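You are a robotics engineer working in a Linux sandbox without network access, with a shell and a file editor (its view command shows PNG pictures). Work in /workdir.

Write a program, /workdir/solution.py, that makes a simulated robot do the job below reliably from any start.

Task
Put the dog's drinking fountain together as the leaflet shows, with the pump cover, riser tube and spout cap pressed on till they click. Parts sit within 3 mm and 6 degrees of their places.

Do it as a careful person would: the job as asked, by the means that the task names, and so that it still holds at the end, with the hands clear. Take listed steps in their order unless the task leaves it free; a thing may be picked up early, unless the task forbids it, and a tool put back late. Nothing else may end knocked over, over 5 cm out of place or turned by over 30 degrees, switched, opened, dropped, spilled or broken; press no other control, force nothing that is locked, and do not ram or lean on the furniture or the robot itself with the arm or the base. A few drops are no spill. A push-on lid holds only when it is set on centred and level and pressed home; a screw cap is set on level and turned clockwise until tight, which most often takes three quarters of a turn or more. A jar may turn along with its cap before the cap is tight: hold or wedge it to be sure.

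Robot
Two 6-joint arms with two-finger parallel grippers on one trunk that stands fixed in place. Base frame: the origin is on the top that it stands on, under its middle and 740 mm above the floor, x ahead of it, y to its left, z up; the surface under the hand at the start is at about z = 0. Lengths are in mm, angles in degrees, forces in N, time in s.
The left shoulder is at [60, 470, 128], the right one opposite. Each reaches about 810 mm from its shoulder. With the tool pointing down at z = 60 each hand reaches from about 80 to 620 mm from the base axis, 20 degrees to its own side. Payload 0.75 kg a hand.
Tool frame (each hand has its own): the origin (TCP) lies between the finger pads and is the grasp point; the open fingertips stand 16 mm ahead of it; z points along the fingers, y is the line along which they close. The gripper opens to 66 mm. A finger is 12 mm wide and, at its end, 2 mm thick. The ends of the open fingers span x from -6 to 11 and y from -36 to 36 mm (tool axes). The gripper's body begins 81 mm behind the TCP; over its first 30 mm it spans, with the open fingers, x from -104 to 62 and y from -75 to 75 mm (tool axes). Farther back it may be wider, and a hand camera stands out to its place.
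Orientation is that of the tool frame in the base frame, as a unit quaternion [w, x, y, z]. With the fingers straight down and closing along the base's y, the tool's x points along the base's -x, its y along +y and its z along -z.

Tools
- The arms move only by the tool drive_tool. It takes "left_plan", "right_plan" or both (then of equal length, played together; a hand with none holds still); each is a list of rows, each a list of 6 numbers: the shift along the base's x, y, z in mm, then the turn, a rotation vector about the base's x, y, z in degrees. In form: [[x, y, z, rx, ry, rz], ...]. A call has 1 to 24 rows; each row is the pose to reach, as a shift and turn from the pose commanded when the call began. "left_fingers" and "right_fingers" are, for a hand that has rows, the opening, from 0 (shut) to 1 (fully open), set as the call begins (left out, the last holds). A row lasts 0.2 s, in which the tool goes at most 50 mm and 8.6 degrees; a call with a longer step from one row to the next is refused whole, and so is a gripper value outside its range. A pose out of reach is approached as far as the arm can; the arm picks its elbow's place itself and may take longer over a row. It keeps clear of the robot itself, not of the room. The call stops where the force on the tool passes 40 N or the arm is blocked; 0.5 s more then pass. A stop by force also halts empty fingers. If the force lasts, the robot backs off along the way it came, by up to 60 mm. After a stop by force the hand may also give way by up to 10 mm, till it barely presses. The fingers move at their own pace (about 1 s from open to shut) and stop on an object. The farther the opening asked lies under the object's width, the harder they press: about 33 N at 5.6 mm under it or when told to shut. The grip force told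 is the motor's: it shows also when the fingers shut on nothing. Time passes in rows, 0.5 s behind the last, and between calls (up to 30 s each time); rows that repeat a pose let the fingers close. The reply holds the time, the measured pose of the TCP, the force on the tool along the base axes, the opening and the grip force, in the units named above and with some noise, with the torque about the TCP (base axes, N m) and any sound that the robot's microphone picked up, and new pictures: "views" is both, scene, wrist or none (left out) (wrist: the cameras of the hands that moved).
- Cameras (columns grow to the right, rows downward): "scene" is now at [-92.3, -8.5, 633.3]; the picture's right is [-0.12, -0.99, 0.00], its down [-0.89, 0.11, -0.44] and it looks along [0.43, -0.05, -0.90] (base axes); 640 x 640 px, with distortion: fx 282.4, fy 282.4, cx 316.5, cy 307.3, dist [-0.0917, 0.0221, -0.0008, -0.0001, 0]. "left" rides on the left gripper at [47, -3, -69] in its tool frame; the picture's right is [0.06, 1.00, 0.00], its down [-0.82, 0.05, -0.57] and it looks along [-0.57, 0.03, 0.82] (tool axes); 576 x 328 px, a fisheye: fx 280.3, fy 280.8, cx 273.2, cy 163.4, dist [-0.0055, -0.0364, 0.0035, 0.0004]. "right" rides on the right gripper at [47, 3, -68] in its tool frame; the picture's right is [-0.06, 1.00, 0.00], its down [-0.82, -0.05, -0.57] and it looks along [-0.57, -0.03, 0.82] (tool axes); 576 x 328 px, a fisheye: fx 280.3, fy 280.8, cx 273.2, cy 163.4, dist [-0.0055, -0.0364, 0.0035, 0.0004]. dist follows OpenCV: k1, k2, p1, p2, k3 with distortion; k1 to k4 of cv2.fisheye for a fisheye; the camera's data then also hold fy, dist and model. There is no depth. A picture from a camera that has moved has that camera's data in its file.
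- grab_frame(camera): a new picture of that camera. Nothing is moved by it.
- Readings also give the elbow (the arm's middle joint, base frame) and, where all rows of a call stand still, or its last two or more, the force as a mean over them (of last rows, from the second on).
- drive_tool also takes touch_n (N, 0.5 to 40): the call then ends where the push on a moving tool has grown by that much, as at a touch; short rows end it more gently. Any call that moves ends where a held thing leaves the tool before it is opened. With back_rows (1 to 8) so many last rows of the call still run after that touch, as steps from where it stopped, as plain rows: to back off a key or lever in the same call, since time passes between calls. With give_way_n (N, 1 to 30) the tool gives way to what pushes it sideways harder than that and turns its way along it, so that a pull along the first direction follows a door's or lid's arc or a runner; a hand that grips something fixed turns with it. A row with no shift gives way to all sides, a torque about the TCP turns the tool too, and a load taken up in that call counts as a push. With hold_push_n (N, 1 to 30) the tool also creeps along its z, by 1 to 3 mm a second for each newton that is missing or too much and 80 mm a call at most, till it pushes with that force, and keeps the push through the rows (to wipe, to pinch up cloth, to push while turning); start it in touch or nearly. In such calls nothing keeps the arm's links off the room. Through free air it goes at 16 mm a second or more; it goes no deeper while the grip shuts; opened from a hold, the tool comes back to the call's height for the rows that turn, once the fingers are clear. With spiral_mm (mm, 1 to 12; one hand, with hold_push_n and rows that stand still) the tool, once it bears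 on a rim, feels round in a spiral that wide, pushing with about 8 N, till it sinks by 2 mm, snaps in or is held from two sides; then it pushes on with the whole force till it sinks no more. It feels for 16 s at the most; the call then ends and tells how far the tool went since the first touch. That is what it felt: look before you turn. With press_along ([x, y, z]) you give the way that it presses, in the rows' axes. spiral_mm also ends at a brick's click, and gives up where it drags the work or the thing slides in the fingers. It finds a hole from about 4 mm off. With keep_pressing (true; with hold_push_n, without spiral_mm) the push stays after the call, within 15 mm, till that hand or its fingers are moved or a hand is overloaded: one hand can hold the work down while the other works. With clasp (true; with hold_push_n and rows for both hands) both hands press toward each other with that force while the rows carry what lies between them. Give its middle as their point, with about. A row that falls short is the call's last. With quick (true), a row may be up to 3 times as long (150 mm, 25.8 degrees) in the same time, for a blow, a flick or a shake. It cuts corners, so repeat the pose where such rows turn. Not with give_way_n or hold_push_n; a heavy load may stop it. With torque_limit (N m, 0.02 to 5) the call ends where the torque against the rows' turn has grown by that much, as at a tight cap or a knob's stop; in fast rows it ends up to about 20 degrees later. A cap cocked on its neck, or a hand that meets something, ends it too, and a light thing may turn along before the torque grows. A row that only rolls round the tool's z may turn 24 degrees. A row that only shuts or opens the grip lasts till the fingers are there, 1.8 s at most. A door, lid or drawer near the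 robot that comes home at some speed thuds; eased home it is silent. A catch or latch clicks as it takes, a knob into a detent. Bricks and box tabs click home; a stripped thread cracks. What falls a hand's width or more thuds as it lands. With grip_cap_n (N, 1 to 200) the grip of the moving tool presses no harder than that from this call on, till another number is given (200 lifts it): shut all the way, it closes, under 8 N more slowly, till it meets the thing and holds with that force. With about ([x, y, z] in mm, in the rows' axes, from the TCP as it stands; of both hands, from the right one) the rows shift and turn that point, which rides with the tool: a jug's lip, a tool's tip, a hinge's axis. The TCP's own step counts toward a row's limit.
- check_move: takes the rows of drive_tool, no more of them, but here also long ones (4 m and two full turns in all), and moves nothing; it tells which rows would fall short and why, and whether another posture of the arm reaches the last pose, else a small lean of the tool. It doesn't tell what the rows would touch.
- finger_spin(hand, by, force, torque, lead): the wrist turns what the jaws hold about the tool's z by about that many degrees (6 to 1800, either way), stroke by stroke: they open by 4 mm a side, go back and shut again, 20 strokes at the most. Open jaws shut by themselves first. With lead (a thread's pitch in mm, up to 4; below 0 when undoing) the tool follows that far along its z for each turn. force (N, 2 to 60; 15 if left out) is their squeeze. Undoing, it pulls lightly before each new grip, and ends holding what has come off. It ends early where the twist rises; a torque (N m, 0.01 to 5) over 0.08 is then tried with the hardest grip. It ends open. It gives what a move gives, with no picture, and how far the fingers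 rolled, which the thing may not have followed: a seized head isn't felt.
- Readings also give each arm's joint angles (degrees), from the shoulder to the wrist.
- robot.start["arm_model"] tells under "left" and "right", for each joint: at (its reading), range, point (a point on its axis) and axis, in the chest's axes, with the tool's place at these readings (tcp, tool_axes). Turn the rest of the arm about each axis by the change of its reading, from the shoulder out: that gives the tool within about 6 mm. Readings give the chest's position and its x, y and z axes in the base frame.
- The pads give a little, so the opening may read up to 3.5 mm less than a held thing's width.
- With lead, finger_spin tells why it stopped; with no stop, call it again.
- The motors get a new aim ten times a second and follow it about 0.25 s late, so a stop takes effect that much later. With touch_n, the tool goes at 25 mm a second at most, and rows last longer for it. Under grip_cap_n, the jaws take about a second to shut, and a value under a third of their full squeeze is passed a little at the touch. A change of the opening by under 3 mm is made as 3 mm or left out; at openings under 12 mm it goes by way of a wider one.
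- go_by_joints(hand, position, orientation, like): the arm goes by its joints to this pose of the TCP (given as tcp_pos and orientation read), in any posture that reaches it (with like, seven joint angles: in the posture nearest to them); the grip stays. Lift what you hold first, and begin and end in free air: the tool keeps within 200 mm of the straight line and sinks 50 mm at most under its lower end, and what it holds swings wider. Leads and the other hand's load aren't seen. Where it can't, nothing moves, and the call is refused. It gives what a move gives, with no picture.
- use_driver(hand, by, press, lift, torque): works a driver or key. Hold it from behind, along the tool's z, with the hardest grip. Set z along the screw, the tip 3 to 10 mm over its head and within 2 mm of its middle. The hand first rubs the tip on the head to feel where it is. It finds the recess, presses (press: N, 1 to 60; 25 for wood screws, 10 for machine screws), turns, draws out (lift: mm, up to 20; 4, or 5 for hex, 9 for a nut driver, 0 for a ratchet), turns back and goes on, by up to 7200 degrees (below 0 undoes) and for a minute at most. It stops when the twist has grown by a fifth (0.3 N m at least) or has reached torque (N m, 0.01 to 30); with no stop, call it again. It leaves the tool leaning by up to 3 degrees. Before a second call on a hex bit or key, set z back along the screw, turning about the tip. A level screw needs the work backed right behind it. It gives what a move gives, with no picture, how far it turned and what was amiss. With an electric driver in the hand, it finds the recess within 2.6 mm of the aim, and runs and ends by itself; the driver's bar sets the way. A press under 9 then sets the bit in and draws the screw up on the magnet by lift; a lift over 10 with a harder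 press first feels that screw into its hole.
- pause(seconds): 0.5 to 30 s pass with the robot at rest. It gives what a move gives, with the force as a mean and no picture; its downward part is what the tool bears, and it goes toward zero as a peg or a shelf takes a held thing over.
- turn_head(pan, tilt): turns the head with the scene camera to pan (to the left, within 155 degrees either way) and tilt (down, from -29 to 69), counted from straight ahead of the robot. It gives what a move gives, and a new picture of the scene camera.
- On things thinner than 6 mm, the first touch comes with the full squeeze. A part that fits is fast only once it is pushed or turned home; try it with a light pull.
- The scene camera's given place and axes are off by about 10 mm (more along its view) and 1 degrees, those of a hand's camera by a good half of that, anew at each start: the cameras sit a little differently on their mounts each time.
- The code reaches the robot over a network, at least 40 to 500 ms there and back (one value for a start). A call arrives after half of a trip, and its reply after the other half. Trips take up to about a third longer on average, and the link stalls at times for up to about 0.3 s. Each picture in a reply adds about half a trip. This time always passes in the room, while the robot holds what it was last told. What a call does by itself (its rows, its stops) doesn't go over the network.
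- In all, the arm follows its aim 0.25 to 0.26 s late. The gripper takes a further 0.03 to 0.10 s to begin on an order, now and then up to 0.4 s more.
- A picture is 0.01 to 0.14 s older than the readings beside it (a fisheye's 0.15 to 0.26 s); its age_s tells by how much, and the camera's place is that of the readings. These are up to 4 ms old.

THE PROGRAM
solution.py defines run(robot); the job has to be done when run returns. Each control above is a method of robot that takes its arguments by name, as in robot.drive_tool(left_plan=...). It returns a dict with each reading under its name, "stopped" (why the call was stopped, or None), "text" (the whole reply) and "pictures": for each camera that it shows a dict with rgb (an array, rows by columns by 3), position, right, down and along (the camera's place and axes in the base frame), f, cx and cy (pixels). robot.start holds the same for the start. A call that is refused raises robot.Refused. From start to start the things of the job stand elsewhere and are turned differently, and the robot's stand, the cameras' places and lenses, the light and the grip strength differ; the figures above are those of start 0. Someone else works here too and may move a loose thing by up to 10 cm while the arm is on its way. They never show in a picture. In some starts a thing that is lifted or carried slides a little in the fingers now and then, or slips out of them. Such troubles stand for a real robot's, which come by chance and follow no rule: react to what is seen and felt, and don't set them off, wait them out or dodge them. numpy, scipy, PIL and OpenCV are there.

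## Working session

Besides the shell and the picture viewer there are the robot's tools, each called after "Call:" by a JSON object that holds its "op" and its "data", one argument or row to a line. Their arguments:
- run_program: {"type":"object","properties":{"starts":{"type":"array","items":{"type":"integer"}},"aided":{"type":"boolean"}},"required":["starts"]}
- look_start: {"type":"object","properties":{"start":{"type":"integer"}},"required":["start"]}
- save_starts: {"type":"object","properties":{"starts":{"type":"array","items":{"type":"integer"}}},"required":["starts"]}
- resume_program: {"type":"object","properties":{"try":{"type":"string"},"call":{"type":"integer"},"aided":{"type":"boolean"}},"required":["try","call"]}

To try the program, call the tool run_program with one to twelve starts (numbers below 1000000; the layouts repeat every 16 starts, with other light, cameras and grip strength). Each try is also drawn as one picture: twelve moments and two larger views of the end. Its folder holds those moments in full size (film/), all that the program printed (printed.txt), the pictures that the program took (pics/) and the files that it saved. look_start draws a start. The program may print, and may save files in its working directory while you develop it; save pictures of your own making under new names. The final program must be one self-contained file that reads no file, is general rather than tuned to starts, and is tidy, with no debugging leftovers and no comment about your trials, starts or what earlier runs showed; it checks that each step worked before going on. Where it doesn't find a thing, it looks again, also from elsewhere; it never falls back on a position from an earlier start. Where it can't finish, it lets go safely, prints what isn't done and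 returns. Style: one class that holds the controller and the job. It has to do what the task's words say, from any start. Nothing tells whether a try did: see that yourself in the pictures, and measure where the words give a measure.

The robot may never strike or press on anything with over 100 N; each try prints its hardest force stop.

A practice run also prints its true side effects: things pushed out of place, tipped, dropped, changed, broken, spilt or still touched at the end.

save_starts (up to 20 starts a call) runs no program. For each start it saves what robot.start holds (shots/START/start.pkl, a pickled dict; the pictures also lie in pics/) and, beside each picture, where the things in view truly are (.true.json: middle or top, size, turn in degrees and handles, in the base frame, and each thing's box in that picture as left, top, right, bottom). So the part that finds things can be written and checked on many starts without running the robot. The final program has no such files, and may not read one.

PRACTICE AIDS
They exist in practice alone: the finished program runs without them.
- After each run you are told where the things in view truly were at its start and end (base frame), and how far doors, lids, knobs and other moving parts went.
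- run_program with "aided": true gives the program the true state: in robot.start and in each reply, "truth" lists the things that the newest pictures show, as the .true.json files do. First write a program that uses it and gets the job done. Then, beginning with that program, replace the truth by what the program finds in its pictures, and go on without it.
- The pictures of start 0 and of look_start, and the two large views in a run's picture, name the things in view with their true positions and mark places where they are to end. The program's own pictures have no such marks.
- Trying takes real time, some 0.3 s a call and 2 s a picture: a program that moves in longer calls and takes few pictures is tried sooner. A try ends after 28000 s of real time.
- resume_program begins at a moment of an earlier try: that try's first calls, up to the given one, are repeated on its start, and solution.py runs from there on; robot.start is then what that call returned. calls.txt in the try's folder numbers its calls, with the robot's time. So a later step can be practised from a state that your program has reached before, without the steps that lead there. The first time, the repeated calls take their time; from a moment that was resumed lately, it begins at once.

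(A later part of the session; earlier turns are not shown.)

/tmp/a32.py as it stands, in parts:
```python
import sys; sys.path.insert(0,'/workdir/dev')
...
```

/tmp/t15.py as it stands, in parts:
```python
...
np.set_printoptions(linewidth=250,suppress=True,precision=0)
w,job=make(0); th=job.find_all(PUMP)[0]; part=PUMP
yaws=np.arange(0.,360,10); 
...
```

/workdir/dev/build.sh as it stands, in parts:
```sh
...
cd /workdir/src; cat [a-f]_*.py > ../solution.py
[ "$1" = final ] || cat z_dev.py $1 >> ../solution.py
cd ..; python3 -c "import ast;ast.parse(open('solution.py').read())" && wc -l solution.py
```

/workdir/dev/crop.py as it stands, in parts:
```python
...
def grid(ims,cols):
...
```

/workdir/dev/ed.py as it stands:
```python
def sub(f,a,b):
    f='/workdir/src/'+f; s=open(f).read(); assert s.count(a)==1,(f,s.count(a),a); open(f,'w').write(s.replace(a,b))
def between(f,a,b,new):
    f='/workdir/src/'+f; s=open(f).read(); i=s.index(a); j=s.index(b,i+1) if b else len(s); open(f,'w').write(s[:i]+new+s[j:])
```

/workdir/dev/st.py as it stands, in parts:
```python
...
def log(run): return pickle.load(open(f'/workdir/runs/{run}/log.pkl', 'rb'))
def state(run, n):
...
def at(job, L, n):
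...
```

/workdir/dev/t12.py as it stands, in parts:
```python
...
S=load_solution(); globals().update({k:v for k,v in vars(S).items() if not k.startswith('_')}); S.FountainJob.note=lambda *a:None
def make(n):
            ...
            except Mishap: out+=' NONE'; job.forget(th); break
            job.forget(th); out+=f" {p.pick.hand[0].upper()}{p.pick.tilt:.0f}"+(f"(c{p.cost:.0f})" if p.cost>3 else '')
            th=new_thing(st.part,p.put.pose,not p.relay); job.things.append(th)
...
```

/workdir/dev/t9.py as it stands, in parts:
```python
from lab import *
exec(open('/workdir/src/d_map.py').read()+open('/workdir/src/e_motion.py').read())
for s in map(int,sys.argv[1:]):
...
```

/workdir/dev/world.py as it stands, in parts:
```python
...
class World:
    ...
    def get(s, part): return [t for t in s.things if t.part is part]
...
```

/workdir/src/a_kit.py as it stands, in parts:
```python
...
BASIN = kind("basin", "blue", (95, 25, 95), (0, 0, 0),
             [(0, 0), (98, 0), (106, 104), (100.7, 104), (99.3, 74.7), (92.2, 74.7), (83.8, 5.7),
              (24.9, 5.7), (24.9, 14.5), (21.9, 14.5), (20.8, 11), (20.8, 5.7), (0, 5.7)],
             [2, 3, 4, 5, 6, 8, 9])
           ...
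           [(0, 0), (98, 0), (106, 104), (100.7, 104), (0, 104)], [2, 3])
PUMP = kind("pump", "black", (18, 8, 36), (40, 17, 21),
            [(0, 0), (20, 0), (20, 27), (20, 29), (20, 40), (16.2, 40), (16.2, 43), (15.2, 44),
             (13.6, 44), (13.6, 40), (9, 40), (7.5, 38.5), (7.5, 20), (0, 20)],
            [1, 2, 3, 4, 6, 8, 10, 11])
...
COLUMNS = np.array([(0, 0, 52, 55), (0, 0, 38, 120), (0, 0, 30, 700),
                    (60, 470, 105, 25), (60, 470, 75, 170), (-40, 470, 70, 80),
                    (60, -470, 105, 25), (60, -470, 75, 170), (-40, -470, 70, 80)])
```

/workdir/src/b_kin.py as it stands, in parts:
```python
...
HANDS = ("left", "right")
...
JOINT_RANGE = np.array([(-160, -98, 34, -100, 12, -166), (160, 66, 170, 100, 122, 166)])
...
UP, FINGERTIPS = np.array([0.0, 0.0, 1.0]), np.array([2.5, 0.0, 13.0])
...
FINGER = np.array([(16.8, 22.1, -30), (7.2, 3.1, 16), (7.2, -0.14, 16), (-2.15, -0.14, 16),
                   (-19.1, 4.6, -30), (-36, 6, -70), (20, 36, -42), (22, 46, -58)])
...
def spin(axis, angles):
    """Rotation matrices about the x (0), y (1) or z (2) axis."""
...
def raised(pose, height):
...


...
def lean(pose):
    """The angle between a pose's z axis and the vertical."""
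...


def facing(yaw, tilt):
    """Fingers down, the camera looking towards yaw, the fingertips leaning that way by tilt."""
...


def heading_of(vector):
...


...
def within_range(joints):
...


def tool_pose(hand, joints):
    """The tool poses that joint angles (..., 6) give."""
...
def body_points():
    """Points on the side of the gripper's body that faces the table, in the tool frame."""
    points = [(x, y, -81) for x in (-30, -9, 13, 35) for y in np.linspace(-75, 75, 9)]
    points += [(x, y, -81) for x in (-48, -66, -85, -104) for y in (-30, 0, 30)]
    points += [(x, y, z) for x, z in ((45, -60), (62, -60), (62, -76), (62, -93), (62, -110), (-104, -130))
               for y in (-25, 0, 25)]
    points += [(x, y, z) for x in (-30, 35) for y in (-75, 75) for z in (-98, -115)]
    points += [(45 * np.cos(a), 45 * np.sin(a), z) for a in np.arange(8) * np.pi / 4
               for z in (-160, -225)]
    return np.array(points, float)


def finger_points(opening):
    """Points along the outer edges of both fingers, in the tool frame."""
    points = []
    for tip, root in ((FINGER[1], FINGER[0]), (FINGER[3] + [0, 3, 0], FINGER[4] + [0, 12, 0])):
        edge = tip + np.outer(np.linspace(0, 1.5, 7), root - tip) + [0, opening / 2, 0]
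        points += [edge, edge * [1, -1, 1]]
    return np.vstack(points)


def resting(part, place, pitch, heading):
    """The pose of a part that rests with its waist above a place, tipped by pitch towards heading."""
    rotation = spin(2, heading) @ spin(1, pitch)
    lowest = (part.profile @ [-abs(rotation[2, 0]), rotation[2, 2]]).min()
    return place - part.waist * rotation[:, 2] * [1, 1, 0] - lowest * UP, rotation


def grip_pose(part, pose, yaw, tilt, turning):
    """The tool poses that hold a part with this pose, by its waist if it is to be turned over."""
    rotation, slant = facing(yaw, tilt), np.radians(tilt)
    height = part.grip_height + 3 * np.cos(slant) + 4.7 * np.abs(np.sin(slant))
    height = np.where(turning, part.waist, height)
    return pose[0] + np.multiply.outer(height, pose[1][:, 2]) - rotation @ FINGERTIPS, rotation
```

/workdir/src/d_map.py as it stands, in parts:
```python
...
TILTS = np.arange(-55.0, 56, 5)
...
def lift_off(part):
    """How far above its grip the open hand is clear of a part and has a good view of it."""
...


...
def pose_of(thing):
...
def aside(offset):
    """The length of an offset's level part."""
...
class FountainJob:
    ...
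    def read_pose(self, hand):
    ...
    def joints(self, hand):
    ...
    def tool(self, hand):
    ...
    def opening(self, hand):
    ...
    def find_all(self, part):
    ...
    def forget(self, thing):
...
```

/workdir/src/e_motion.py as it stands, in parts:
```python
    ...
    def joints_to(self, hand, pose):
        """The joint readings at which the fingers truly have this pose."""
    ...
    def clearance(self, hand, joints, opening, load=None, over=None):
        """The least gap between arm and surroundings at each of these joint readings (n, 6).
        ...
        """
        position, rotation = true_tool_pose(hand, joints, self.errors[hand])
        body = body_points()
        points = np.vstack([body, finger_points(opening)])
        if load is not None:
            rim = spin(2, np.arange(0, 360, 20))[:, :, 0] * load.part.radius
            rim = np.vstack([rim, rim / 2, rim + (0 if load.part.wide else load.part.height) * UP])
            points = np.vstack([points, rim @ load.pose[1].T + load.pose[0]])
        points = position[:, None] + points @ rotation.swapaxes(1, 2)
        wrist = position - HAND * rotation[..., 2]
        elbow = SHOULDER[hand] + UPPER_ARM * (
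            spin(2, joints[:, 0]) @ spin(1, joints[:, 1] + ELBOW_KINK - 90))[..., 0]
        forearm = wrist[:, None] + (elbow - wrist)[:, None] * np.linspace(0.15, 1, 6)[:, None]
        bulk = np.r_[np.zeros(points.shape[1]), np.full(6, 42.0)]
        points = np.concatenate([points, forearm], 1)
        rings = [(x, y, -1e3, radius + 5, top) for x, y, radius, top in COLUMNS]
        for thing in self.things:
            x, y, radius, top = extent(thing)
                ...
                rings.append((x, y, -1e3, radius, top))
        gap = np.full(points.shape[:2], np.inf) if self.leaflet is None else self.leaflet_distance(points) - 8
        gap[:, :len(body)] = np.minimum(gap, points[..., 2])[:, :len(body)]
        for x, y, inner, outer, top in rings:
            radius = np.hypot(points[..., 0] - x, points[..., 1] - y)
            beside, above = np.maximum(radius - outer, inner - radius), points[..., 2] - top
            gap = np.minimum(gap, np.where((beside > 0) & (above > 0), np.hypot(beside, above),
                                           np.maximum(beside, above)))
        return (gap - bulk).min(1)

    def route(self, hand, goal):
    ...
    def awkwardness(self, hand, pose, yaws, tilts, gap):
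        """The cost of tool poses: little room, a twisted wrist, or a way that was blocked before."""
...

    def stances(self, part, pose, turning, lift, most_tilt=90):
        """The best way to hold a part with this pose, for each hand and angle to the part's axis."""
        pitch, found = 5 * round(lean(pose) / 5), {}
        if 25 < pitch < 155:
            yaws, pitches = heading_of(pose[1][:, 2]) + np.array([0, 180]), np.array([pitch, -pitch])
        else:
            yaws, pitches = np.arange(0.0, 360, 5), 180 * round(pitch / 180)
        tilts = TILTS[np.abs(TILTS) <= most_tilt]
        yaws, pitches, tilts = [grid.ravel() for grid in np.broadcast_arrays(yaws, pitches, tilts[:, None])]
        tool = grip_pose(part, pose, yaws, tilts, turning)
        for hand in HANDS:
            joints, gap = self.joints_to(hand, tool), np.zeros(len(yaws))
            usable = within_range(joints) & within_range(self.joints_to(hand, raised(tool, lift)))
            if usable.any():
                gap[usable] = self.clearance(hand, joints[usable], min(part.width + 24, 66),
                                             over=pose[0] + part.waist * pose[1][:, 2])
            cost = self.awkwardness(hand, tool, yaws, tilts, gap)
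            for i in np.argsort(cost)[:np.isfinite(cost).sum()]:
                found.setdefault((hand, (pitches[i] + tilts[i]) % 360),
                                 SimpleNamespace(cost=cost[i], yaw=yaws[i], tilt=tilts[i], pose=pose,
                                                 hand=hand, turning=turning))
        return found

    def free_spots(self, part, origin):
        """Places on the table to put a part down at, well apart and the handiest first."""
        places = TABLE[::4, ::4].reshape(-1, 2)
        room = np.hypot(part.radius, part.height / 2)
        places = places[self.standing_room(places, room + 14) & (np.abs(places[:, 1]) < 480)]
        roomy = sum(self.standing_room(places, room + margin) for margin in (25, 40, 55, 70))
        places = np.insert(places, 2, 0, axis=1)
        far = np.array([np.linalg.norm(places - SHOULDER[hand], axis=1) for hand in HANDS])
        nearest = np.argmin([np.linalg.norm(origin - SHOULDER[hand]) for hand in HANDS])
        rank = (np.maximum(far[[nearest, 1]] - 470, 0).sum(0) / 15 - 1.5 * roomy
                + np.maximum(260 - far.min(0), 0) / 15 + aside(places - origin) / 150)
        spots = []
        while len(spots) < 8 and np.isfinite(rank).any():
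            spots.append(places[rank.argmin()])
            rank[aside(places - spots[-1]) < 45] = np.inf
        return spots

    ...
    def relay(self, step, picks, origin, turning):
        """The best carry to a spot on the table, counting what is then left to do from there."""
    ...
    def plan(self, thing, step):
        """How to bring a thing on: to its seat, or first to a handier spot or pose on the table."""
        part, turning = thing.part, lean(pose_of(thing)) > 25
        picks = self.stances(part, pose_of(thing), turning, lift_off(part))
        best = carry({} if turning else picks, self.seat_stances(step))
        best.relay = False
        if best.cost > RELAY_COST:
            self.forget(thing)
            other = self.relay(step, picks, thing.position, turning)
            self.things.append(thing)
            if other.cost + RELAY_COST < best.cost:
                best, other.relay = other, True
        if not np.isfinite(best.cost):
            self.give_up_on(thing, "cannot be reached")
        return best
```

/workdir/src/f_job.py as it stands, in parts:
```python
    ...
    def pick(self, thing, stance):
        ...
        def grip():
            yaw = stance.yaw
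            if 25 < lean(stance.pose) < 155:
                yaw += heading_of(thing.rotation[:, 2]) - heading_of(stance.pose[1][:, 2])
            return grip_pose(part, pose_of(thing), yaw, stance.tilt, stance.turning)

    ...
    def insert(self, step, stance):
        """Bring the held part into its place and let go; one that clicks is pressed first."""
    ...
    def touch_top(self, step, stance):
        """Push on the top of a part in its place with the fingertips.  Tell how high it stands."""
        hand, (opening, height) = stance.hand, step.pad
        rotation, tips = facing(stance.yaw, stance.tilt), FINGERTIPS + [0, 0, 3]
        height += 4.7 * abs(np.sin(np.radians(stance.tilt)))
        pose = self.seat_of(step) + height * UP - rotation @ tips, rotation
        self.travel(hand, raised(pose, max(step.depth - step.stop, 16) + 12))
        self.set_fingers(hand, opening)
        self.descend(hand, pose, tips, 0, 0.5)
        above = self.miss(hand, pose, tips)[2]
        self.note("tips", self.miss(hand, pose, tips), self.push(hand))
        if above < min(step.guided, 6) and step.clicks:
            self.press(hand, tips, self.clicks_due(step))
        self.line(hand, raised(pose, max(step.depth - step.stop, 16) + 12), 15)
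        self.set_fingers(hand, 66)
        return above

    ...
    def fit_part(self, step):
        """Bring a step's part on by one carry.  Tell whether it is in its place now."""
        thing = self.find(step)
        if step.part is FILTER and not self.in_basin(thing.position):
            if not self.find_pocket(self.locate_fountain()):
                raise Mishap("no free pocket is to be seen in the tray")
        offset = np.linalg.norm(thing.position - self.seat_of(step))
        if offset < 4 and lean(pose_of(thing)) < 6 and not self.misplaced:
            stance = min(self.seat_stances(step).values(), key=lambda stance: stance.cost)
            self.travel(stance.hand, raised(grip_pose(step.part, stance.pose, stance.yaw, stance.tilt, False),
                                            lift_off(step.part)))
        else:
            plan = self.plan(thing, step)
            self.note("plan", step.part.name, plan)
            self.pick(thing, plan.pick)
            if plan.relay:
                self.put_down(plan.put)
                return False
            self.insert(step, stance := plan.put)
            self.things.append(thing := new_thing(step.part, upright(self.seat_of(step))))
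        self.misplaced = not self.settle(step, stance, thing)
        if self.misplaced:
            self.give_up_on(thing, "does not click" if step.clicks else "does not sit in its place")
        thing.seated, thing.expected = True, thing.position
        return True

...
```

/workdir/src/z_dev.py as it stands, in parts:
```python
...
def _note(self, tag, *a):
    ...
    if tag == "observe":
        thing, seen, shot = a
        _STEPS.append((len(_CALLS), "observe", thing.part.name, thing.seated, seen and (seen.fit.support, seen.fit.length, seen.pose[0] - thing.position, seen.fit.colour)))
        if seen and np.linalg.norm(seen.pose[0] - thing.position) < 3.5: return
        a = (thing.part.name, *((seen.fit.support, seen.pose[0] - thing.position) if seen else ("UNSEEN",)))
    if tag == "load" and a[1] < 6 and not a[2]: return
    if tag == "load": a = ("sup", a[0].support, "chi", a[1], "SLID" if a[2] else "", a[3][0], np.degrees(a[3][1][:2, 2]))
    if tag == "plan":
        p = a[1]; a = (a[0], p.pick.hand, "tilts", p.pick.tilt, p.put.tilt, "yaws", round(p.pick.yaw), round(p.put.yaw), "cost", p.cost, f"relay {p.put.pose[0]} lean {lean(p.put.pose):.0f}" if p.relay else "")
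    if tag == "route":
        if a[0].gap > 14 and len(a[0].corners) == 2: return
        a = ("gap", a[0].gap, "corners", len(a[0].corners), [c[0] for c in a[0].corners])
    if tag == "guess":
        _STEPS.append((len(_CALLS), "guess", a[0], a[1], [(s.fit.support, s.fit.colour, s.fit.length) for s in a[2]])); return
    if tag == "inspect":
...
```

```bash
cd /workdir/dev; cat >> /tmp/a32.py <<'EOF'
print('gaps')
job.things=[t for t in job.things if t.part is BASIN]
C=S.COLUMNS.copy()
for n in (34,36,54,56,57,58,60,108,109,110,112,125,126,127,128,130):
    r=at(job,L,n); S.COLUMNS=C[3:]; g=job.clearance('right',job.joints('right')[None],64.)
    S.COLUMNS=C; keep=job.things[0].position; job.things[0].position=keep+500; g2=job.clearance('right',job.joints('right')[None],64.); job.things[0].position=keep
    print(n,'basin',g,'pole',g2,np.array(r['right_force']),r['right_moment'])
EOF
python3 /tmp/a32.py | sed -n '/gaps/,$p'; sed -i 's/^w,job=make(0);/PUMP.grip_height=float(sys.argv[1]); w,job=make(0);/' /tmp/t15.py; python3 /tmp/t15.py 27 | head -30
```

```text
gaps
34 basin [-2.2] pole [15.8] [1.4 0.8 9.6] [-0.18, -0.83, -0.02]
36 basin [-1.8] pole [15.] [-0.6 -0.1 30.9] [-0.16, -2.77, -0.63]
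54 basin [-8.9] pole [1.4] [-1.7 -0.3  7.6] [-0.11, -0.22, 0.09]
56 basin [-8.7] pole [1.] [-1.8  0.6  6.7] [-0.16, -0.31, 0.17]
57 basin [-7.4] pole [-0.2] [-3.7 -1.9  7.4] [0.07, -0.79, -0.23]
58 basin [-7.1] pole [-0.7] [-4.2 -3.3 12.8] [0.22, -1.42, -0.6]
60 basin [-7.1] pole [-1.] [-8.4 -7.9 17.9] [0.45, -2.06, -1.02]
108 basin [-10.4] pole [5.8] [ 0.7 -1.8  3.8] [-0.24, 0.04, 0.08]
109 basin [-13.5] pole [6.1] [0.8 0.4 4. ] [-0.26, 0.01, 0.09]
110 basin [-14.5] pole [6.] [ 1.   0.9 10.8] [-0.75, -0.86, -0.05]
112 basin [-14.3] pole [5.5] [ 2.2  6.2 17. ] [-1.25, -1.59, -0.15]
125 basin [9.4] pole [6.5] [0.  1.6 3.9] [-0.2, 0.07, 0.21]
126 basin [4.5] pole [6.5] [1.2 0.9 4.2] [-0.21, 0.04, 0.18]
127 basin [3.] pole [6.7] [-0.3  0.3  8. ] [0.0, -0.48, -0.1]
128 basin [2.6] pole [6.2] [-0.2 -4.1 13. ] [0.26, -1.03, -0.36]
130 basin [2.6] pole [6.1] [-1.3 -6.  19.5] [0.65, -1.9, -0.84]
left
       0  10  20  30  40  50  60  70  80  90 100 110 120 130 140 150 160 170 180 190 200 210 220 230 240 250 260 270 280 290 300 310 320 330 340 350
 -60   .   .   .   .   .   .                               .   .   .   .   .   .   .   .                                                       .   .
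 -50   .   .   .   .   .   .  -7  -9                   .   .   .   .   .   .   .   .   .   .                                                   .   .
 -40   .   .   .   .   . -14  -7 -10 -12           .   .   .   .   .   .   .   .   .   .   .                                               .   .   .
 -30   .   .   .   .  -7  -7  -8 -10   .       .   .   .   .   .   .   .   .   .   .   .   .   .   .                                 -13   .   .   .
 -20   .   .   .   .  -2  -6  -9   .   .           .   .   .   .   .   .   .   .   .   .   .   .   .   .   .   . -11  -7  -2   4   4 -11   .   .   .
 -10  -5  -7  -7  -4  -3 -13   .   .   .           .   .   .   .   .   .   .   .   .   .   .   .   .   .   .   .   . -15  -4  -3  -7  -7  -6  -2  -2
   0   .   .   .  -8   .   .   .   .               . -12 -14   .   .   .   .   .   .   . -10   .   .   .   .   .   .   .   .  -7   .   .   . -15   .
  10   .   .   .   .   .   .   .   .              -9  -2 -14   .   .   .   .   .   .   .  -4  -7 -13   .   .   .   .   .   .   .   .   .   .   .   .
  20   .   .   .   .   .   .   .   .              -3  -2 -14   .   . -15   .   .   .   .  -4  -2  -6 -10   .   .   .   .   .   .   .   .   .   .   .
  30   .   .   .   .   .   .                              -7  -7  -7 -10 -10 -10 -10 -10  -7  -7  -7  -8  -9   .   .   .   .   .   .   .   .   .   .
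  40   .   .   .   .                                               .   .   .   .   .   .   .   . -14  -7  -9 -13           .   .   .   .   .   .   .
  50   .   .   .   .                                                   .   .   .   .   .   .   .   .  -6  -8                   .   .   .   .   .   .
  60   .   .   .                                                       .   .   .   .   .   .   .   .                               .   .   .   .   .
right
       0  10  20  30  40  50  60  70  80  90 100 110 120 130 140 150 160 170 180 190 200 210 220 230 240 250 260 270 280 290 300 310 320 330 340 350
 -60   .   .   .   .                                               .   .   .   .   .   .   .   .   .                               .   .   .   .   .
 -50   .   .   .   .   .                                       .   .   .   .   .   .   .   .   .   .   .                     -13   .   .   .   .   .
 -40   .   .   .   .   . -14                           .   .   .   .   .   .   .   .   .   .   .   .   . -14          -4  -1 -10   .   .   .   .   .
 -30   .   .   .   .  -7  -7  -8 -10   .   .   .   .   .   .   .   .   .   .   .   .   .   .   .   .   .   . -11      -6  -1  -7  -7 -13   .   .   .
 -20   .   .   .   .  -2  -6  -9   .   .   .   .   .   .   .   .   .   .   .   .   .   .   .   .   .   .   .          -7  -2   4   4 -11   .   .   .
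 -10  -5  -7  -7  -4  -3 -13   .   .   .   .   .   .   .   .   .   .   .   .   .   .   .   .   .   .   .   .         -15  -4  -3  -7  -7  -6  -2  -2
   0   .   .   .  -8   .   .   .   .   .   .   .   . -12 -14   .   .   .   .   .   .   . -10   .   .   .   .               .  -7   .   .   . -15   .
  10   .   .   .   .   .   .   .   .   .   . -15  -9  -2 -14   .   .   .   .   .   .   .  -4  -7 -13   .   .               .   .   .   .   .   .   .
  20   .   .   .   .   .   .   .   .   . -11  -6  -3  -2 -14   .   . -15   .   .   .   .  -4  -2  -6 -10                   .   .   .   .   .   .   .
  30   .   .   .   .   .   .   .   .  -9  -8  -5  -1  -7  -7  -7  -7 -10 -10 -10 -10 -10  -7  -7  -7  -8                   .   .   .   .   .   .   .
  40   .   .   .   .   .   .   . -13          -4  -0 -10   .   .   .   .   .   .   .   .   .   . -14                           .   .   .   .   .   .
  50   .   .   .   .   .   .   .                     -13   .   .   .   .   .   .   .   .   .   .                                       .   .   .   .
  60   .   .   .   .   .   .                               .   .   .   .   .   .   .   .   .                                               .   .   .
```

```bash
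cd /workdir/dev; cat > /tmp/a32b.py <<'EOF'
import sys; sys.path.insert(0,'/workdir/dev')
from st import *
L=log('014_start32'); job=state('014_start32',29); b=job.find_all(BASIN)[0].position
for n in (34,57,110,127):
    at(job,L,n); T=job.tool('right'); print(n, job.opening('right'))
    for rad in (106,101):
        P=b+spin(2,np.arange(0,360,6))[:,:,0]*rad+104*UP; Q=(P-T[0])@T[1]
        print('  ',rad,' '.join(str(q.round().astype(int)) for q in Q if abs(q[1])<85 and -110<q[0]<75 and q[2]>-140))
ims=[cv2.resize(cv2.imread(f'/workdir/runs/014_start32/film/'+f),None,fx=1,fy=1) for f in sorted(os.listdir('/workdir/runs/014_start32/film'))]
print(sorted(os.listdir('/workdir/runs/014_start32/film')),[i.shape for i in ims])
im=cv2.imread('/workdir/start0/pics/000_scene.png'); g=lambda a:(255*(a/255.)**.5).astype(np.uint8)
cv2.imwrite('/tmp/m.png',np.vstack([cv2.resize(g(ims[0][100:300,100:500]),None,fx=3,fy=3,interpolation=cv2.INTER_CUBIC),cv2.resize(g(ims[8][300:500,200:600]),None,fx=3,fy=3,interpolation=cv2.INTER_CUBIC)]))
EOF
python3 /tmp/a32b.py
```

```text
34 65.9
   106 [ 75 -72 -89] [ 70 -63 -85] [ 66 -53 -82] [ 62 -43 -79] [ 60 -32 -77] [ 58 -21 -76] [ 58 -10 -75] [ 58   1 -75] [ 59  12 -76] [ 62  23 -78] [ 65  33 -80] [ 69  43 -82] [ 74  53 -86]
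   101 [ 73 -60 -87] [ 69 -51 -84] [ 66 -41 -82] [ 64 -31 -80] [ 62 -21 -79] [ 62 -10 -78] [ 62   1 -78] [ 63  11 -79] [ 66  21 -80] [ 68  31 -82] [ 72  41 -85]
57 65.9
   106 [  7 -83 -80] [ 14 -76 -85] [ 22 -70 -90] [ 30 -65 -96] [  38  -61 -102] [  47  -58 -108] [  56  -56 -115] [  65  -55 -121] [  74  -56 -127]
   101 [ 17 -80 -87] [ 24 -74 -92] [ 31 -69 -97] [  39  -65 -103] [  48  -63 -109] [  56  -61 -115] [  65  -60 -121] [  73  -61 -127]
110 65.9
   106 [-58  78 -83] [-57  67 -83] [-57  56 -83] [-58  45 -83] [-60  34 -84] [-64  24 -85] [-68  14 -86] [-73   4 -88] [-79  -5 -89] [-87 -13 -91] [-94 -21 -94] [-103  -27  -96]
   101 [-63  77 -85] [-62  67 -84] [-62  56 -84] [-63  46 -85] [-65  36 -85] [-68  25 -86] [-72  16 -87] [-77   7 -89] [-83  -2 -90] [-90 -10 -92] [-98 -17 -94] [-106  -23  -97]
127 65.9
   106 [-12  82 -67] [-18  74 -71] [-25  66 -75] [-33  60 -79] [-41  54 -84] [-50  49 -89] [-59  45 -94] [ -68   43 -100] [ -77   42 -106] [ -87   41 -111] [ -97   42 -117] [-106   44 -122]
   101 [-21  77 -72] [-28  70 -76] [-35  64 -81] [-43  58 -85] [-51  54 -90] [-60  50 -95] [ -69   48 -100] [ -78   47 -106] [ -87   46 -111] [ -96   47 -116] [-105   49 -122]
['00_0s.png', '01_18s.png', '02_30s.png', '03_50s.png', '04_76s.png', '05_95s.png', '06_110s.png', '07_128s.png', '08_152s.png', '09_181s.png', '10_202s.png', '11_227s.png'] [(400, 640, 3), (400, 640, 3), (400, 640, 3), (400, 640, 3), (400, 640, 3), (400, 640, 3), (400, 640, 3), (400, 640, 3), (400, 640, 3), (400, 640, 3), (400, 640, 3), (400, 640, 3)]
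```

View /tmp/m.png

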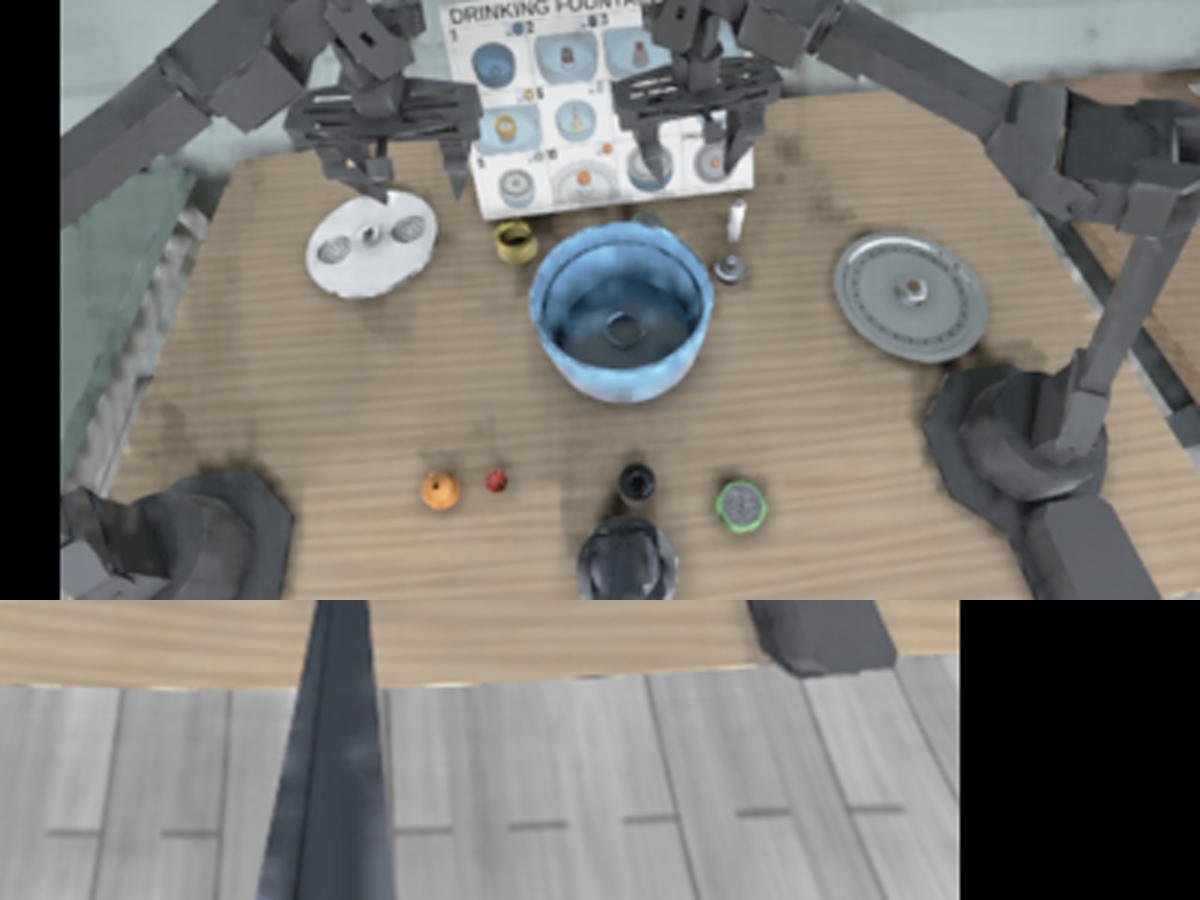

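```bash
cd /workdir/dev; cat > /tmp/e3.py <<'EOF'
import sys; sys.path.insert(0,'/workdir/dev')
from ed import *
between('b_kin.py','    points = [(x, y, -81) for x in (-30, -9','    points += [(45 * np.cos(a)','''    points = [(x, y, -81) for x in (-30, -14, 2, 18) for y in np.linspace(-75, 75, 9)]
    points += [(x, y, z) for x in (-30, 18) for y in (-75, 75) for z in (-98, -115)]
    section = [(-104, -130), (-104, -92), (-85, -89), (-66, -86), (-48, -83),
               (35, -70), (45, -60), (62, -60), (62, -76), (62, -93), (62, -110)]
    points += [(x, y, z) for x, z in section for y in (-26, 0, 26)]
''')
between('b_kin.py','def finger_points(opening):','def resting(','''def finger_points(opening):
    """Points along the outer edges of both fingers and on their carriages, in the tool frame."""
    edges = (FINGER[1], FINGER[0]), (FINGER[3] + [0, 3, 0], FINGER[4] + [0, 12, 0])
    points = [tip + np.outer(np.linspace(0, 1.5, 7), root - tip) for tip, root in edges]
    points = np.vstack(points + [(-22, 38, -72), (0, 40, -72)]) + [0, opening / 2, 0]
    return np.vstack([points, points * [1, -1, 1]])


''')
sub('a_kit.py','(18, 8, 36), (40, 17, 21)','(18, 8, 36), (40, 25, 21)')
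EOF
python3 /tmp/e3.py; ./build.sh;  python3 /tmp/a32.py | sed -n '/gaps/,$p'; python3 /tmp/t15.py 25 | tail -16
```

```text
1912 solution.py
gaps
34 basin [-2.2] pole [22.] [1.4 0.8 9.6] [-0.18, -0.83, -0.02]
36 basin [-1.8] pole [21.3] [-0.6 -0.1 30.9] [-0.16, -2.77, -0.63]
54 basin [-0.2] pole [1.9] [-1.7 -0.3  7.6] [-0.11, -0.22, 0.09]
56 basin [-1.3] pole [2.1] [-1.8  0.6  6.7] [-0.16, -0.31, 0.17]
57 basin [0.1] pole [0.7] [-3.7 -1.9  7.4] [0.07, -0.79, -0.23]
58 basin [0.5] pole [0.8] [-4.2 -3.3 12.8] [0.22, -1.42, -0.6]
60 basin [0.7] pole [0.6] [-8.4 -7.9 17.9] [0.45, -2.06, -1.02]
108 basin [0.2] pole [5.8] [ 0.7 -1.8  3.8] [-0.24, 0.04, 0.08]
109 basin [-2.9] pole [6.1] [0.8 0.4 4. ] [-0.26, 0.01, 0.09]
110 basin [-3.9] pole [6.3] [ 1.   0.9 10.8] [-0.75, -0.86, -0.05]
112 basin [-3.7] pole [5.8] [ 2.2  6.2 17. ] [-1.25, -1.59, -0.15]
125 basin [5.6] pole [6.5] [0.  1.6 3.9] [-0.2, 0.07, 0.21]
126 basin [0.9] pole [6.5] [1.2 0.9 4.2] [-0.21, 0.04, 0.18]
127 basin [0.] pole [6.7] [-0.3  0.3  8. ] [0.0, -0.48, -0.1]
128 basin [-0.4] pole [6.2] [-0.2 -4.1 13. ] [0.26, -1.03, -0.36]
130 basin [-0.5] pole [6.1] [-1.3 -6.  19.5] [0.65, -1.9, -0.84]
 -60   .   .   .   .                                               .   .   .   .   .   .   .   .   .                               .   .   .   .   .
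 -50   .   .   .   .   .                                       .   .   .   .   .   .   .   .   .   .   .                     -13   .   .   .   .   .
 -40   .   .   .   .   . -14                           .   .   .   .   .   .   .   .   .   .   .   .   . -14          -4  -1 -10   .   .   .   .   .
 -30   .   .   .   .  -9  -9  -8 -10   .   .   .   .   .   .   .   .   .   .   .   .   .   .   .   .   .   . -11      -6  -1  -7  -9 -10   .   .   .
 -20 -12 -12 -12 -12  -2  -6  -9   .   .   .   .   .   .   .   .   .   .   .   .   .   .   .   .   .   .   .          -7  -3   3   3  -8 -12 -12 -12
 -10  -5  -9  -9  -5  -5  -9   .   .   .   .   .   .   .   .   .   .   .   .   .   .   .   .   .   .   .   .         -11  -5  -4  -8  -9  -6  -2  -2
   0   .   .   .  -9 -11   .   .   .   .   .   .   . -12 -10   .   .   .   .   .   . -12 -10   .   .   .   .             -13  -7   .   .   . -15   .
  10   .   .   . -11   .   .   .   .   .   . -15  -9  -2 -10   .   .   .   .   .   . -12  -1  -7 -13   .   .               . -13   .   .   .   .   .
  20   .   .   .   .   .   .   .   .   . -11  -6  -3   1  -9   .   . -11 -12 -15   . -11  -1  -2  -6 -10                   .   .   .   .   .   .   .
  30   .   .   .   .   .   .   .   .  -9  -8  -5  -1  -0  -0   3  -8 -12 -12 -10 -12 -11  -2  -0  -5  -8                   .   .   .   .   .   .   .
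  40   .   .   .   .   .   .   . -14          -4  -0  -6 -10  -7   .   .   .   .   .   . -13 -10  -8                           .   .   .   .   .   .
  50   .   .   .   .   .   .   .                     -12   .   .   .   .   .   .   .   .   .   .                                       .   .   .   .
  60   .   .   .   .   .   .                               .   .   .   .   .   .   .   .   .                                               .   .   .
120.0 25.0 18.103733290342632 namespace(cost=np.float64(2.0833341452029677), yaw=np.float64(110.0), tilt=np.float64(25.0), pose=(array([ -24., -240.,    0.]), array([[1., 0., 0.],
       [0., 1., 0.],
       [0., 0., 1.]])), hand='right', turning=np.False_)
```

```bash
cd /workdir/dev; cat > /tmp/a32c.py <<'EOF'
import sys; sys.path.insert(0,'/workdir/dev')
from st import *
L=log('014_start32'); job=state('014_start32',29)
loc=np.vstack([body_points(),finger_points(66)])
cmd=None
for n in list(range(46,64))+[92,93,94,95,99,100,101,110,113,114,122,125,130]:
    r=at(job,L,n); out=[]
    for T in (job.tool('right'),job.read_pose('right')):
        P=T[0]+loc@T[1].T; k=aside(P).argmin(); out.append(f'{P[k].round()} r {aside(P)[k]:.1f} {loc[k]}')
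    c=L[1][n-1][1]; rows=np.array(c.get('right_plan',[[0]*6]))
    print(n,*out,'|',rows[0],len(rows),'REFUSED' if any('out of reach' in k for k in r) else '')
print(L[1][61][2]['text'])
EOF
python3 /tmp/a32c.py
```

```text
46 [199.  -5. 321.] r 199.2 [ 18.  75. -81.] [204.   5. 352.] r 203.7 [  18.   75. -115.] | [0. 0. 0. 0. 0. 0.] 2 
47 [ 282. -262.  306.] r 385.5 [-104.   26.  -92.] [ 295. -259.  303.] r 393.2 [-104.   26.  -92.] | [ 6.5 -8.5  0.9 -0.1 -0.   1.3] 18 
48 [ 46. -10. 363.] r 46.9 [-104.   26.  -92.] [ 53.   0. 362.] r 53.4 [-104.   26.  -92.] | [ 6.3 16.  -0.2  1.2 -0.1  1.4] 16 
49 [ 45. -13. 212.] r 46.6 [-104.   26.  -92.] [ 51.  -4. 212.] r 51.2 [-104.   26.  -92.] | [ -0.8  -2.9 -22.   -1.2   0.3   0. ] 8 
50 [ 45. -13. 212.] r 46.6 [-104.   26.  -92.] [ 51.  -4. 212.] r 51.1 [-104.   26.  -92.] | [0. 0. 0. 0. 0. 0.] 1 
51 [ 43. -14. 194.] r 45.1 [-104.   26.  -92.] [ 49.  -5. 194.] r 49.2 [-104.   26.  -92.] | [ -0.3  -1.5 -10.7  -0.1  -0.    0.2] 3 
52 [ 44. -13. 189.] r 45.7 [-104.   26.  -92.] [ 50.  -4. 188.] r 49.9 [-104.   26.  -92.] | [ 1.1  1.5 -5.1  0.1 -0.  -0.2] 1 
53 [ 43. -12. 184.] r 44.7 [-104.   26.  -92.] [ 49.  -3. 184.] r 49.1 [-104.   26.  -92.] | [ 0.6  0.7 -5.   0.  -0.  -0.2] 1 
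54 [ 42. -12. 183.] r 43.8 [-104.   26.  -92.] [ 48.  -3. 182.] r 48.2 [-104.   26.  -92.] | [ 0.7 -0.  -2.5 -0.   0.  -0.1] 1 
55 [ 41. -13. 181.] r 43.3 [-104.   26.  -92.] [ 47.  -4. 180.] r 47.3 [-104.   26.  -92.] | [ 1.4 -0.2 -1.5 -0.   0.  -0.2] 1 
56 [ 41. -14. 181.] r 43.5 [-104.   26.  -92.] [ 47.  -4. 180.] r 47.3 [-104.   26.  -92.] | [0. 0. 0. 0. 0. 0.] 1 
57 [ 40. -14. 177.] r 42.2 [-104.   26.  -92.] [ 46.  -4. 177.] r 46.0 [-104.   26.  -92.] | [ 1.8 -0.1 -5.  -0.1  0.  -0.3] 1 
58 [ 39. -14. 175.] r 41.7 [-104.   26.  -92.] [ 45.  -4. 175.] r 45.4 [-104.   26.  -92.] | [ 2.9 -0.5 -4.  -0.1  0.  -0.3] 1 
59 [ 39. -14. 175.] r 41.8 [-104.   26.  -92.] [ 45.  -5. 175.] r 45.4 [-104.   26.  -92.] | [ 3.  -0.2 -2.8 -0.1  0.1 -0.4] 1 
60 [ 39. -14. 175.] r 41.5 [-104.   26.  -92.] [ 45.  -5. 174.] r 44.9 [-104.   26.  -92.] | [ 2.9 -0.5 -2.8 -0.2  0.1 -0.4] 1 
61 [ 39. -16. 175.] r 41.7 [-104.   26.  -92.] [ 44.  -6. 175.] r 44.8 [-104.   26.  -92.] | [-17.9   2.8  13.9   1.9  -0.6   3.5] 2 
62 [ 39. -16. 175.] r 42.0 [-104.   26.  -92.] [ 45.  -6. 175.] r 45.0 [-104.   26.  -92.] | [-0.2  2.7 14.9  1.1 -0.2  0.4] 12 REFUSED
63 [ 39. -16. 175.] r 42.0 [-104.   26.  -92.] [ 45.  -6. 175.] r 45.0 [-104.   26.  -92.] | [ 0.5  3.  18.9  0.9 -0.2  0.1] 10 REFUSED
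92 [ 39. -17. 175.] r 42.0 [-104.   26.  -92.] [ 44.  -7. 175.] r 44.8 [-104.   26.  -92.] | [ 0.5  3.  14.7  0.9 -0.2  0.1] 12 REFUSED
93 [ 43. -13. 362.] r 45.0 [-104.   26.  -92.] [ 50.  -2. 361.] r 50.4 [-104.   26.  -92.] | [ 0.5  3.  18.9  0.9 -0.2  0.1] 10 
94 [ 183. -131.  358.] r 225.1 [-104.   26.  -92.] [ 192. -119.  354.] r 225.8 [-104.   26.  -92.] | [14.  -7.3  2.4 -1.  -1.1  0.1] 10 
95 [200. -47. 353.] r 205.7 [  18.   75. -115.] [200. -35. 350.] r 202.5 [  18.   75. -115.] | [ 5.7  8.9 -1.7 -1.3  0.3 -1.7] 14 
99 [124. -44. 252.] r 131.9 [ 62.  26. -60.] [127. -36. 248.] r 131.8 [ 62.  26. -60.] | [-5.1  0.7 -1.9  0.1  0.6 -2. ] 16 
100 [ 44.  -5. 306.] r 43.9 [ 62.   0. -60.] [ 34. -20. 303.] r 39.6 [ 62. -26. -60.] | [-5.7  8.8  9.5  1.2 -0.4 -1.8] 9 
101 [ 45.  -7. 153.] r 45.4 [ 62.   0. -60.] [ 35. -23. 151.] r 42.0 [ 62. -26. -60.] | [  0.1  -0.5 -15.1  -0.2   0.1   0. ] 8 
110 [ 40. -29. 113.] r 49.3 [ 62. -26. -60.] [ 39. -21. 111.] r 44.1 [ 62. -26. -60.] | [-0.9  0.2 -3.7 -0.  -0.   0.1] 1 
113 [ 40. -27. 112.] r 48.6 [ 62. -26. -60.] [ 39. -20. 110.] r 43.7 [ 62. -26. -60.] | [ 6.1  5.8 16.6  2.1 -0.7 -1.5] 2 
114 [ 40. -25. 272.] r 47.3 [ 62. -26. -60.] [ 39. -16. 270.] r 42.7 [ 62. -26. -60.] | [ 1.1  3.1 14.8  1.  -0.3 -0.2] 12 
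122 [ 53. -24. 222.] r 58.3 [ 62. -26. -60.] [ 55. -18. 220.] r 58.4 [ 62. -26. -60.] | [-4.7 -1.9 -3.1 -0.5  1.8 -3.3] 3 
125 [ 53. -23. 142.] r 58.3 [ 62. -26. -60.] [ 55. -18. 141.] r 58.2 [ 62. -26. -60.] | [ 0.8  0.6 -9.   0.1 -0.   0.1] 3 
130 [ 54. -23. 133.] r 58.5 [ 62. -26. -60.] [ 55. -18. 132.] r 58.1 [ 62. -26. -60.] | [-0.4 -1.7 -4.9 -0.3  0.1 -0.1] 1 
time_s: 127.2
left_tcp_pos: [248.1, 469.7, 220.1]
left_orientation: [0.001, 0.002, 1.0, 0.002]
left_force: [0.5, 0.5, 0.2]
left_moment: [-0.02, 0.0, 0.01]
left_opening: 65.9
left_grip_force: 0.0
left_joint angles: [0.3, -32.7, 0.0, 121.3, -0.2, 91.4, 0.1]
left_elbow: [-51.9, 471.1, 413.1]
right_tcp_pos: [78.6, -23.3, 38.7]
right_orientation: [-0.129, 0.829, -0.471, -0.273]
right_force: [-0.7, 2.1, 1.8]
right_moment: [-0.03, -0.37, 0.05]
right_opening: 65.9
right_grip_force: 0.1
right_joint angles: [76.5, 15.6, 0.0, 115.9, 49.9, 34.2, -83.1]
right_elbow: [92.1, -336.0, 401.0]
right hand out of reach, approached as far as the arm can: row 1 (row 1: the arm would meet the robot's body; short by 15.0 mm and 1.0 degrees)
right joints allow a turn about the tool's z of: [0.0, -90.0]
chest position: [-0.0, 0.1, 128.1]
chest axes: [[1.0, 0.0, 0.0], [0.0, 1.0, 0.0], [0.0, 0.0, 1.0]]
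head pan, tilt: [0.0, 57.0]
```

```bash
cd /workdir/dev; cat > /tmp/t16.py <<'EOF'
import sys; sys.path.insert(0,'/workdir/dev')
from t12 import *
np.set_printoptions(linewidth=250,suppress=True,precision=0)
S.COLUMNS[2,2]=41
w,job=make(0); th=job.find_all(PUMP)[0]; part=PUMP
def best(h,rolls,op,drop=None):
  PUMP.grip_height=h; out=[]
  yaws,tilts,rl=[g.ravel() for g in np.meshgrid(np.arange(0.,360,2.5),np.arange(-70.,71,2.5),rolls)]
  p,R=grip_pose(part,pose_of(th),yaws,tilts,False); tip=p+R@FINGERTIPS; R=R@spin(0,rl); tool=(tip-R@FINGERTIPS,R)
  for hand in HANDS:
    j=job.joints_to(hand,tool); ok=within_range(j)&within_range(job.joints_to(hand,raised(tool,45)))
    g=np.full(len(j),-99.); idx=np.flatnonzero(ok)
    for k in range(0,len(idx),2000): g[idx[k:k+2000]]=job.clearance(hand,j[idx[k:k+2000]],op,over=th.position)
    for _ in range(3):
        i=g.argmax(); out.append(f'{hand[0]} y{yaws[i]:.0f} t{tilts[i]:.0f} r{rl[i]:.0f} g{g[i]:.1f}'); g[np.abs((yaws-yaws[i]+180)%360-180)<30]=-99
  print(h,rolls,op,' | '.join(out),flush=True)
best(25,[0.],64); best(25,[0.],52); best(30,[0.],52); best(25,[-10.,10],56); best(25,[-15.,15],56);  best(25,[-20.,20],56)
S.JOINT_RANGE[0,4]=-100; print('wrist free'); best(25,[0.],56)
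EOF
python3 /tmp/t16.py
```

```text
25 [0.0] 64 l y315 t-20 r0 g1.1 | l y215 t32 r0 g-0.5 | l y38 t-20 r0 g-1.0 | r y315 t-20 r0 g1.1 | r y112 t40 r0 g0.7 | r y215 t32 r0 g-0.5
25 [0.0] 52 l y292 t-22 r0 g1.8 | l y40 t-20 r0 g1.0 | l y222 t25 r0 g0.4 | r y110 t38 r0 g3.7 | r y290 t-48 r0 g3.6 | r y40 t-20 r0 g1.0
30 [0.0] 52 l y312 t-22 r0 g4.2 | l y355 t-15 r0 g2.5 | l y40 t-22 r0 g2.5 | r y312 t-22 r0 g4.2 | r y110 t38 r0 g3.7 | r y355 t-15 r0 g2.5
25 [-10.0, 10] 56 l y210 t15 r10 g5.9 | l y122 t12 r-10 g5.0 | l y30 t-10 r-10 g3.7 | r y320 t-25 r-10 g6.4 | r y210 t15 r10 g5.9 | r y122 t12 r-10 g5.0
25 [-15.0, 15] 56 l y128 t10 r-15 g8.5 | l y205 t10 r15 g8.1 | l y28 t-5 r-15 g6.6 | r y320 t-28 r-15 g8.8 | r y128 t10 r-15 g8.5 | r y205 t10 r15 g8.1
25 [-20.0, 20] 56 l y198 t8 r20 g9.7 | l y22 t-2 r-20 g7.3 | l y130 t8 r-20 g7.1 | r y325 t-28 r-20 g12.6 | r y152 t35 r20 g9.8 | r y198 t8 r20 g9.7
wrist free
25 [0.0] 56 l y295 t-20 r0 g1.5 | l y40 t-20 r0 g-0.0 | l y222 t28 r0 g-0.0 | r y110 t48 r0 g2.4 | r y290 t-48 r0 g2.2 | r y40 t-20 r0 g-0.0
```

```bash
cd /workdir/dev; cat > /tmp/e4.py <<'EOF'
import sys; sys.path.insert(0,'/workdir/dev')
from ed import *
sub('a_kit.py','''                    (60, -470, 105, 25), (60, -470, 75, 170), (-40, -470, 70, 80)])
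''','''                    (60, -470, 105, 25), (60, -470, 75, 170), (-40, -470, 70, 80)])
# The robot stops where, by its readings, a hand would come this near to the pole's axis.
POLE_ROOM = 45.0
''')
between('b_kin.py','def grip_pose(','','''def grip_pose(part, pose, yaw, tilt, turning=False, roll=0.0):
    """The tool poses that hold a part with this pose, by its waist if it is to be turned over."""
    rotation, slant = facing(yaw, tilt) @ spin(0, roll), np.radians(tilt)
    height = part.grip_height + 3 * np.cos(slant) + 4.7 * np.abs(np.sin(slant))
    height = np.where(turning, part.waist, height)
    return pose[0] + np.multiply.outer(height, pose[1][:, 2]) - rotation @ FINGERTIPS, rotation

''')
sub('e_motion.py','''        points = position[:, None] + points @ rotation.swapaxes(1, 2)
''','''        read, read_axes = tool_pose(hand, joints)
        from_pole = aside(read[:, None] + points @ read_axes.swapaxes(1, 2)).min(1)
        points = position[:, None] + points @ rotation.swapaxes(1, 2)
''')
sub('e_motion.py','''        return (gap - bulk).min(1)
''','''        return np.minimum((gap - bulk).min(1), 2 * (from_pole - POLE_ROOM))
''')
between('e_motion.py','    def stances(self','    def free_spots','''    def stances(self, part, pose, turning, lift, most_tilt=90, roll=0.0):
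        """The best way to hold a part with this pose, for each hand and angle to the part's axis.

        Fingers that are rolled sideways tip the part along as they close.
        """
        pitch, found = 5 * round(lean(pose) / 5), {}
        if 25 < pitch < 155:
            yaws, pitches = heading_of(pose[1][:, 2]) + np.array([0, 180]), np.array([pitch, -pitch])
        else:
            yaws, pitches = np.arange(0.0, 360, 5), 180 * round(pitch / 180)
        tilts = TILTS[np.abs(TILTS) <= most_tilt]
        yaws, pitches, tilts = [grid.ravel() for grid in np.broadcast_arrays(yaws, pitches, tilts[:, None])]
        tool = grip_pose(part, pose, yaws, tilts, turning, roll)
        for hand in HANDS:
            joints, gap = self.joints_to(hand, tool), np.zeros(len(yaws))
            usable = within_range(joints) & within_range(self.joints_to(hand, raised(tool, lift)))
            if usable.any():
                gap[usable] = self.clearance(hand, joints[usable], min(part.width + 24, 66),
                                             over=pose[0] + part.waist * pose[1][:, 2])
            cost = self.awkwardness(hand, tool, yaws, tilts, gap) + abs(roll) / 3
            for i in np.argsort(cost)[:np.isfinite(cost).sum()]:
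                found.setdefault((hand, (pitches[i] + tilts[i]) % 360),
                                 SimpleNamespace(cost=cost[i], yaw=yaws[i], tilt=tilts[i], roll=roll,
                                                 pose=pose, hand=hand, turning=turning))
        return found

''')
sub('e_motion.py','''            self.forget(thing)
            other = self.relay(''','''            for roll in () if part.wide or part.squeeze else (-15.0, 15.0):
                for grip, stance in self.stances(part, pose_of(thing), turning, lift_off(part), roll=roll).items():
                    picks[grip] = min(picks.get(grip, stance), stance, key=lambda stance: stance.cost)
            self.forget(thing)
            other = self.relay(''')
sub('e_motion.py','''(np.abs(places[:, 1]) < 480)]''','''(np.abs(places[:, 1]) < 480) & (places[:, 0] > 30)]''')
sub('f_job.py','stance.tilt, stance.turning)','stance.tilt, stance.turning, stance.roll)')
sub('f_job.py','stance.yaw, stance.tilt, False),','stance.yaw, stance.tilt),')
sub('z_dev.py','"cost", p.cost,','"roll", p.pick.roll, "cost", p.cost,')
EOF
python3 /tmp/e4.py; ./build.sh; sed -i 's/{p.pick.tilt:.0f}"+/{p.pick.tilt:.0f}"+(f"r{p.pick.roll:.0f}" if p.pick.roll else "")+/' t12.py;  (python3 t12.py 0 1 2 3 4 5 6 7 > /tmp/p1.txt &  python3 t12.py 8 9 10 11 12 13 14 15 > /tmp/p2.txt; wait); cat /tmp/p1.txt /tmp/p2.txt
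```

```text
1922 solution.py
0:  | pump R10r-15(c14) R0 | ller L5 | over R-10 | eeve L0 | tube R0 | tray L5 | lter R0 | lter R10(c5) |  lid R0 |  cap L5 6
1:  | pump L10 | ller R-10(c15) | over L10 | eeve L10 | tube R5 | tray L15 | lter R5 | lter R10 |  lid R0 |  cap L0 R0 6
2:  | pump R0 | ller L35(c6) R0 | over L0 R0 | eeve L10 R0 | tube R0 | tray L30(c5) | lter R10(c5) | lter R0 |  lid R0 |  cap R10 12
3:  | pump R0 | ller L10 | over L10 | eeve L10 | tube R0 | tray L15 | lter R0 | lter R0(c3) |  lid R0 |  cap L0 R0 5
4:  | pump R0 | ller L0 R0 | over L15 R0 | eeve L0 R0 | tube R0 | tray L20(c3) | lter L15(c6) | lter R0 |  lid R0 |  cap L0 R0 13
5:  | pump R0 | ller R0 | over L0 R0 | eeve R10(c11) | tube R0 | tray L20(c3) | lter R0 | lter R0 |  lid R0 |  cap L0 R0 8
6:  | pump R0 | ller L5 R0 | over L10 R0 | eeve L10 R0 | tube R0 | tray L20(c3) | lter R0 | lter R0 |  lid R0 |  cap L0 R0 11
7:  | pump L15(c5) | ller L0 R0 | over L10 | eeve R5(c6) | tube R0 | tray L15 | lter R0 | lter R5(c4) |  lid R0 |  cap L0 R0 9
8:  | pump R0 | ller L10 | over L10(c4) | eeve L10 | tube R0 | tray L15 | lter R10(c6) | lter L0 |  lid R0 |  cap L0 R0 7
9:  | pump R0 | ller L5 R0 | over L0 R0 | eeve R5 | tube R10 | tray L0 R0 | lter R5 | lter R10(c7) |  lid R0 |  cap L0 R0 13
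10:  | pump L5 | ller R10 | over L0 | eeve L10(c3) | tube R0 | tray L5 | lter R0 | lter R-5 |  lid R0 |  cap L5 2
11:  | pump L0 | ller L0 | over R-10(c10) | eeve L5 | tube R0 | tray L0 | lter R0 | lter R0 |  lid R0 |  cap L0 3
12:  | pump L0 R0 | ller L0 R0 | over R0 | eeve L0 R0 | tube R0 | tray L20(c3) | lter R0 | lter R0 |  lid R0 |  cap L-15(c3) R0 12
13:  | pump L10 | ller L10 | over L10 | eeve L10 | tube R0 | tray L15 | lter L0 | lter R20r15(c13) R0 |  lid R0 |  cap L0 R0 7
14:  | pump R0 | ller R0 | over L30(c5) R0 | eeve R0 | tube R0 | tray L25(c4) | lter R5 | lter R0 |  lid R0 |  cap L0 R0 8
15:  | pump R10 | ller L0 R0 | over R10(c8) | eeve L15(c6) | tube R0 | tray L20(c3) | lter R10(c4) | lter R5 |  lid R0 |  cap R0 8
```

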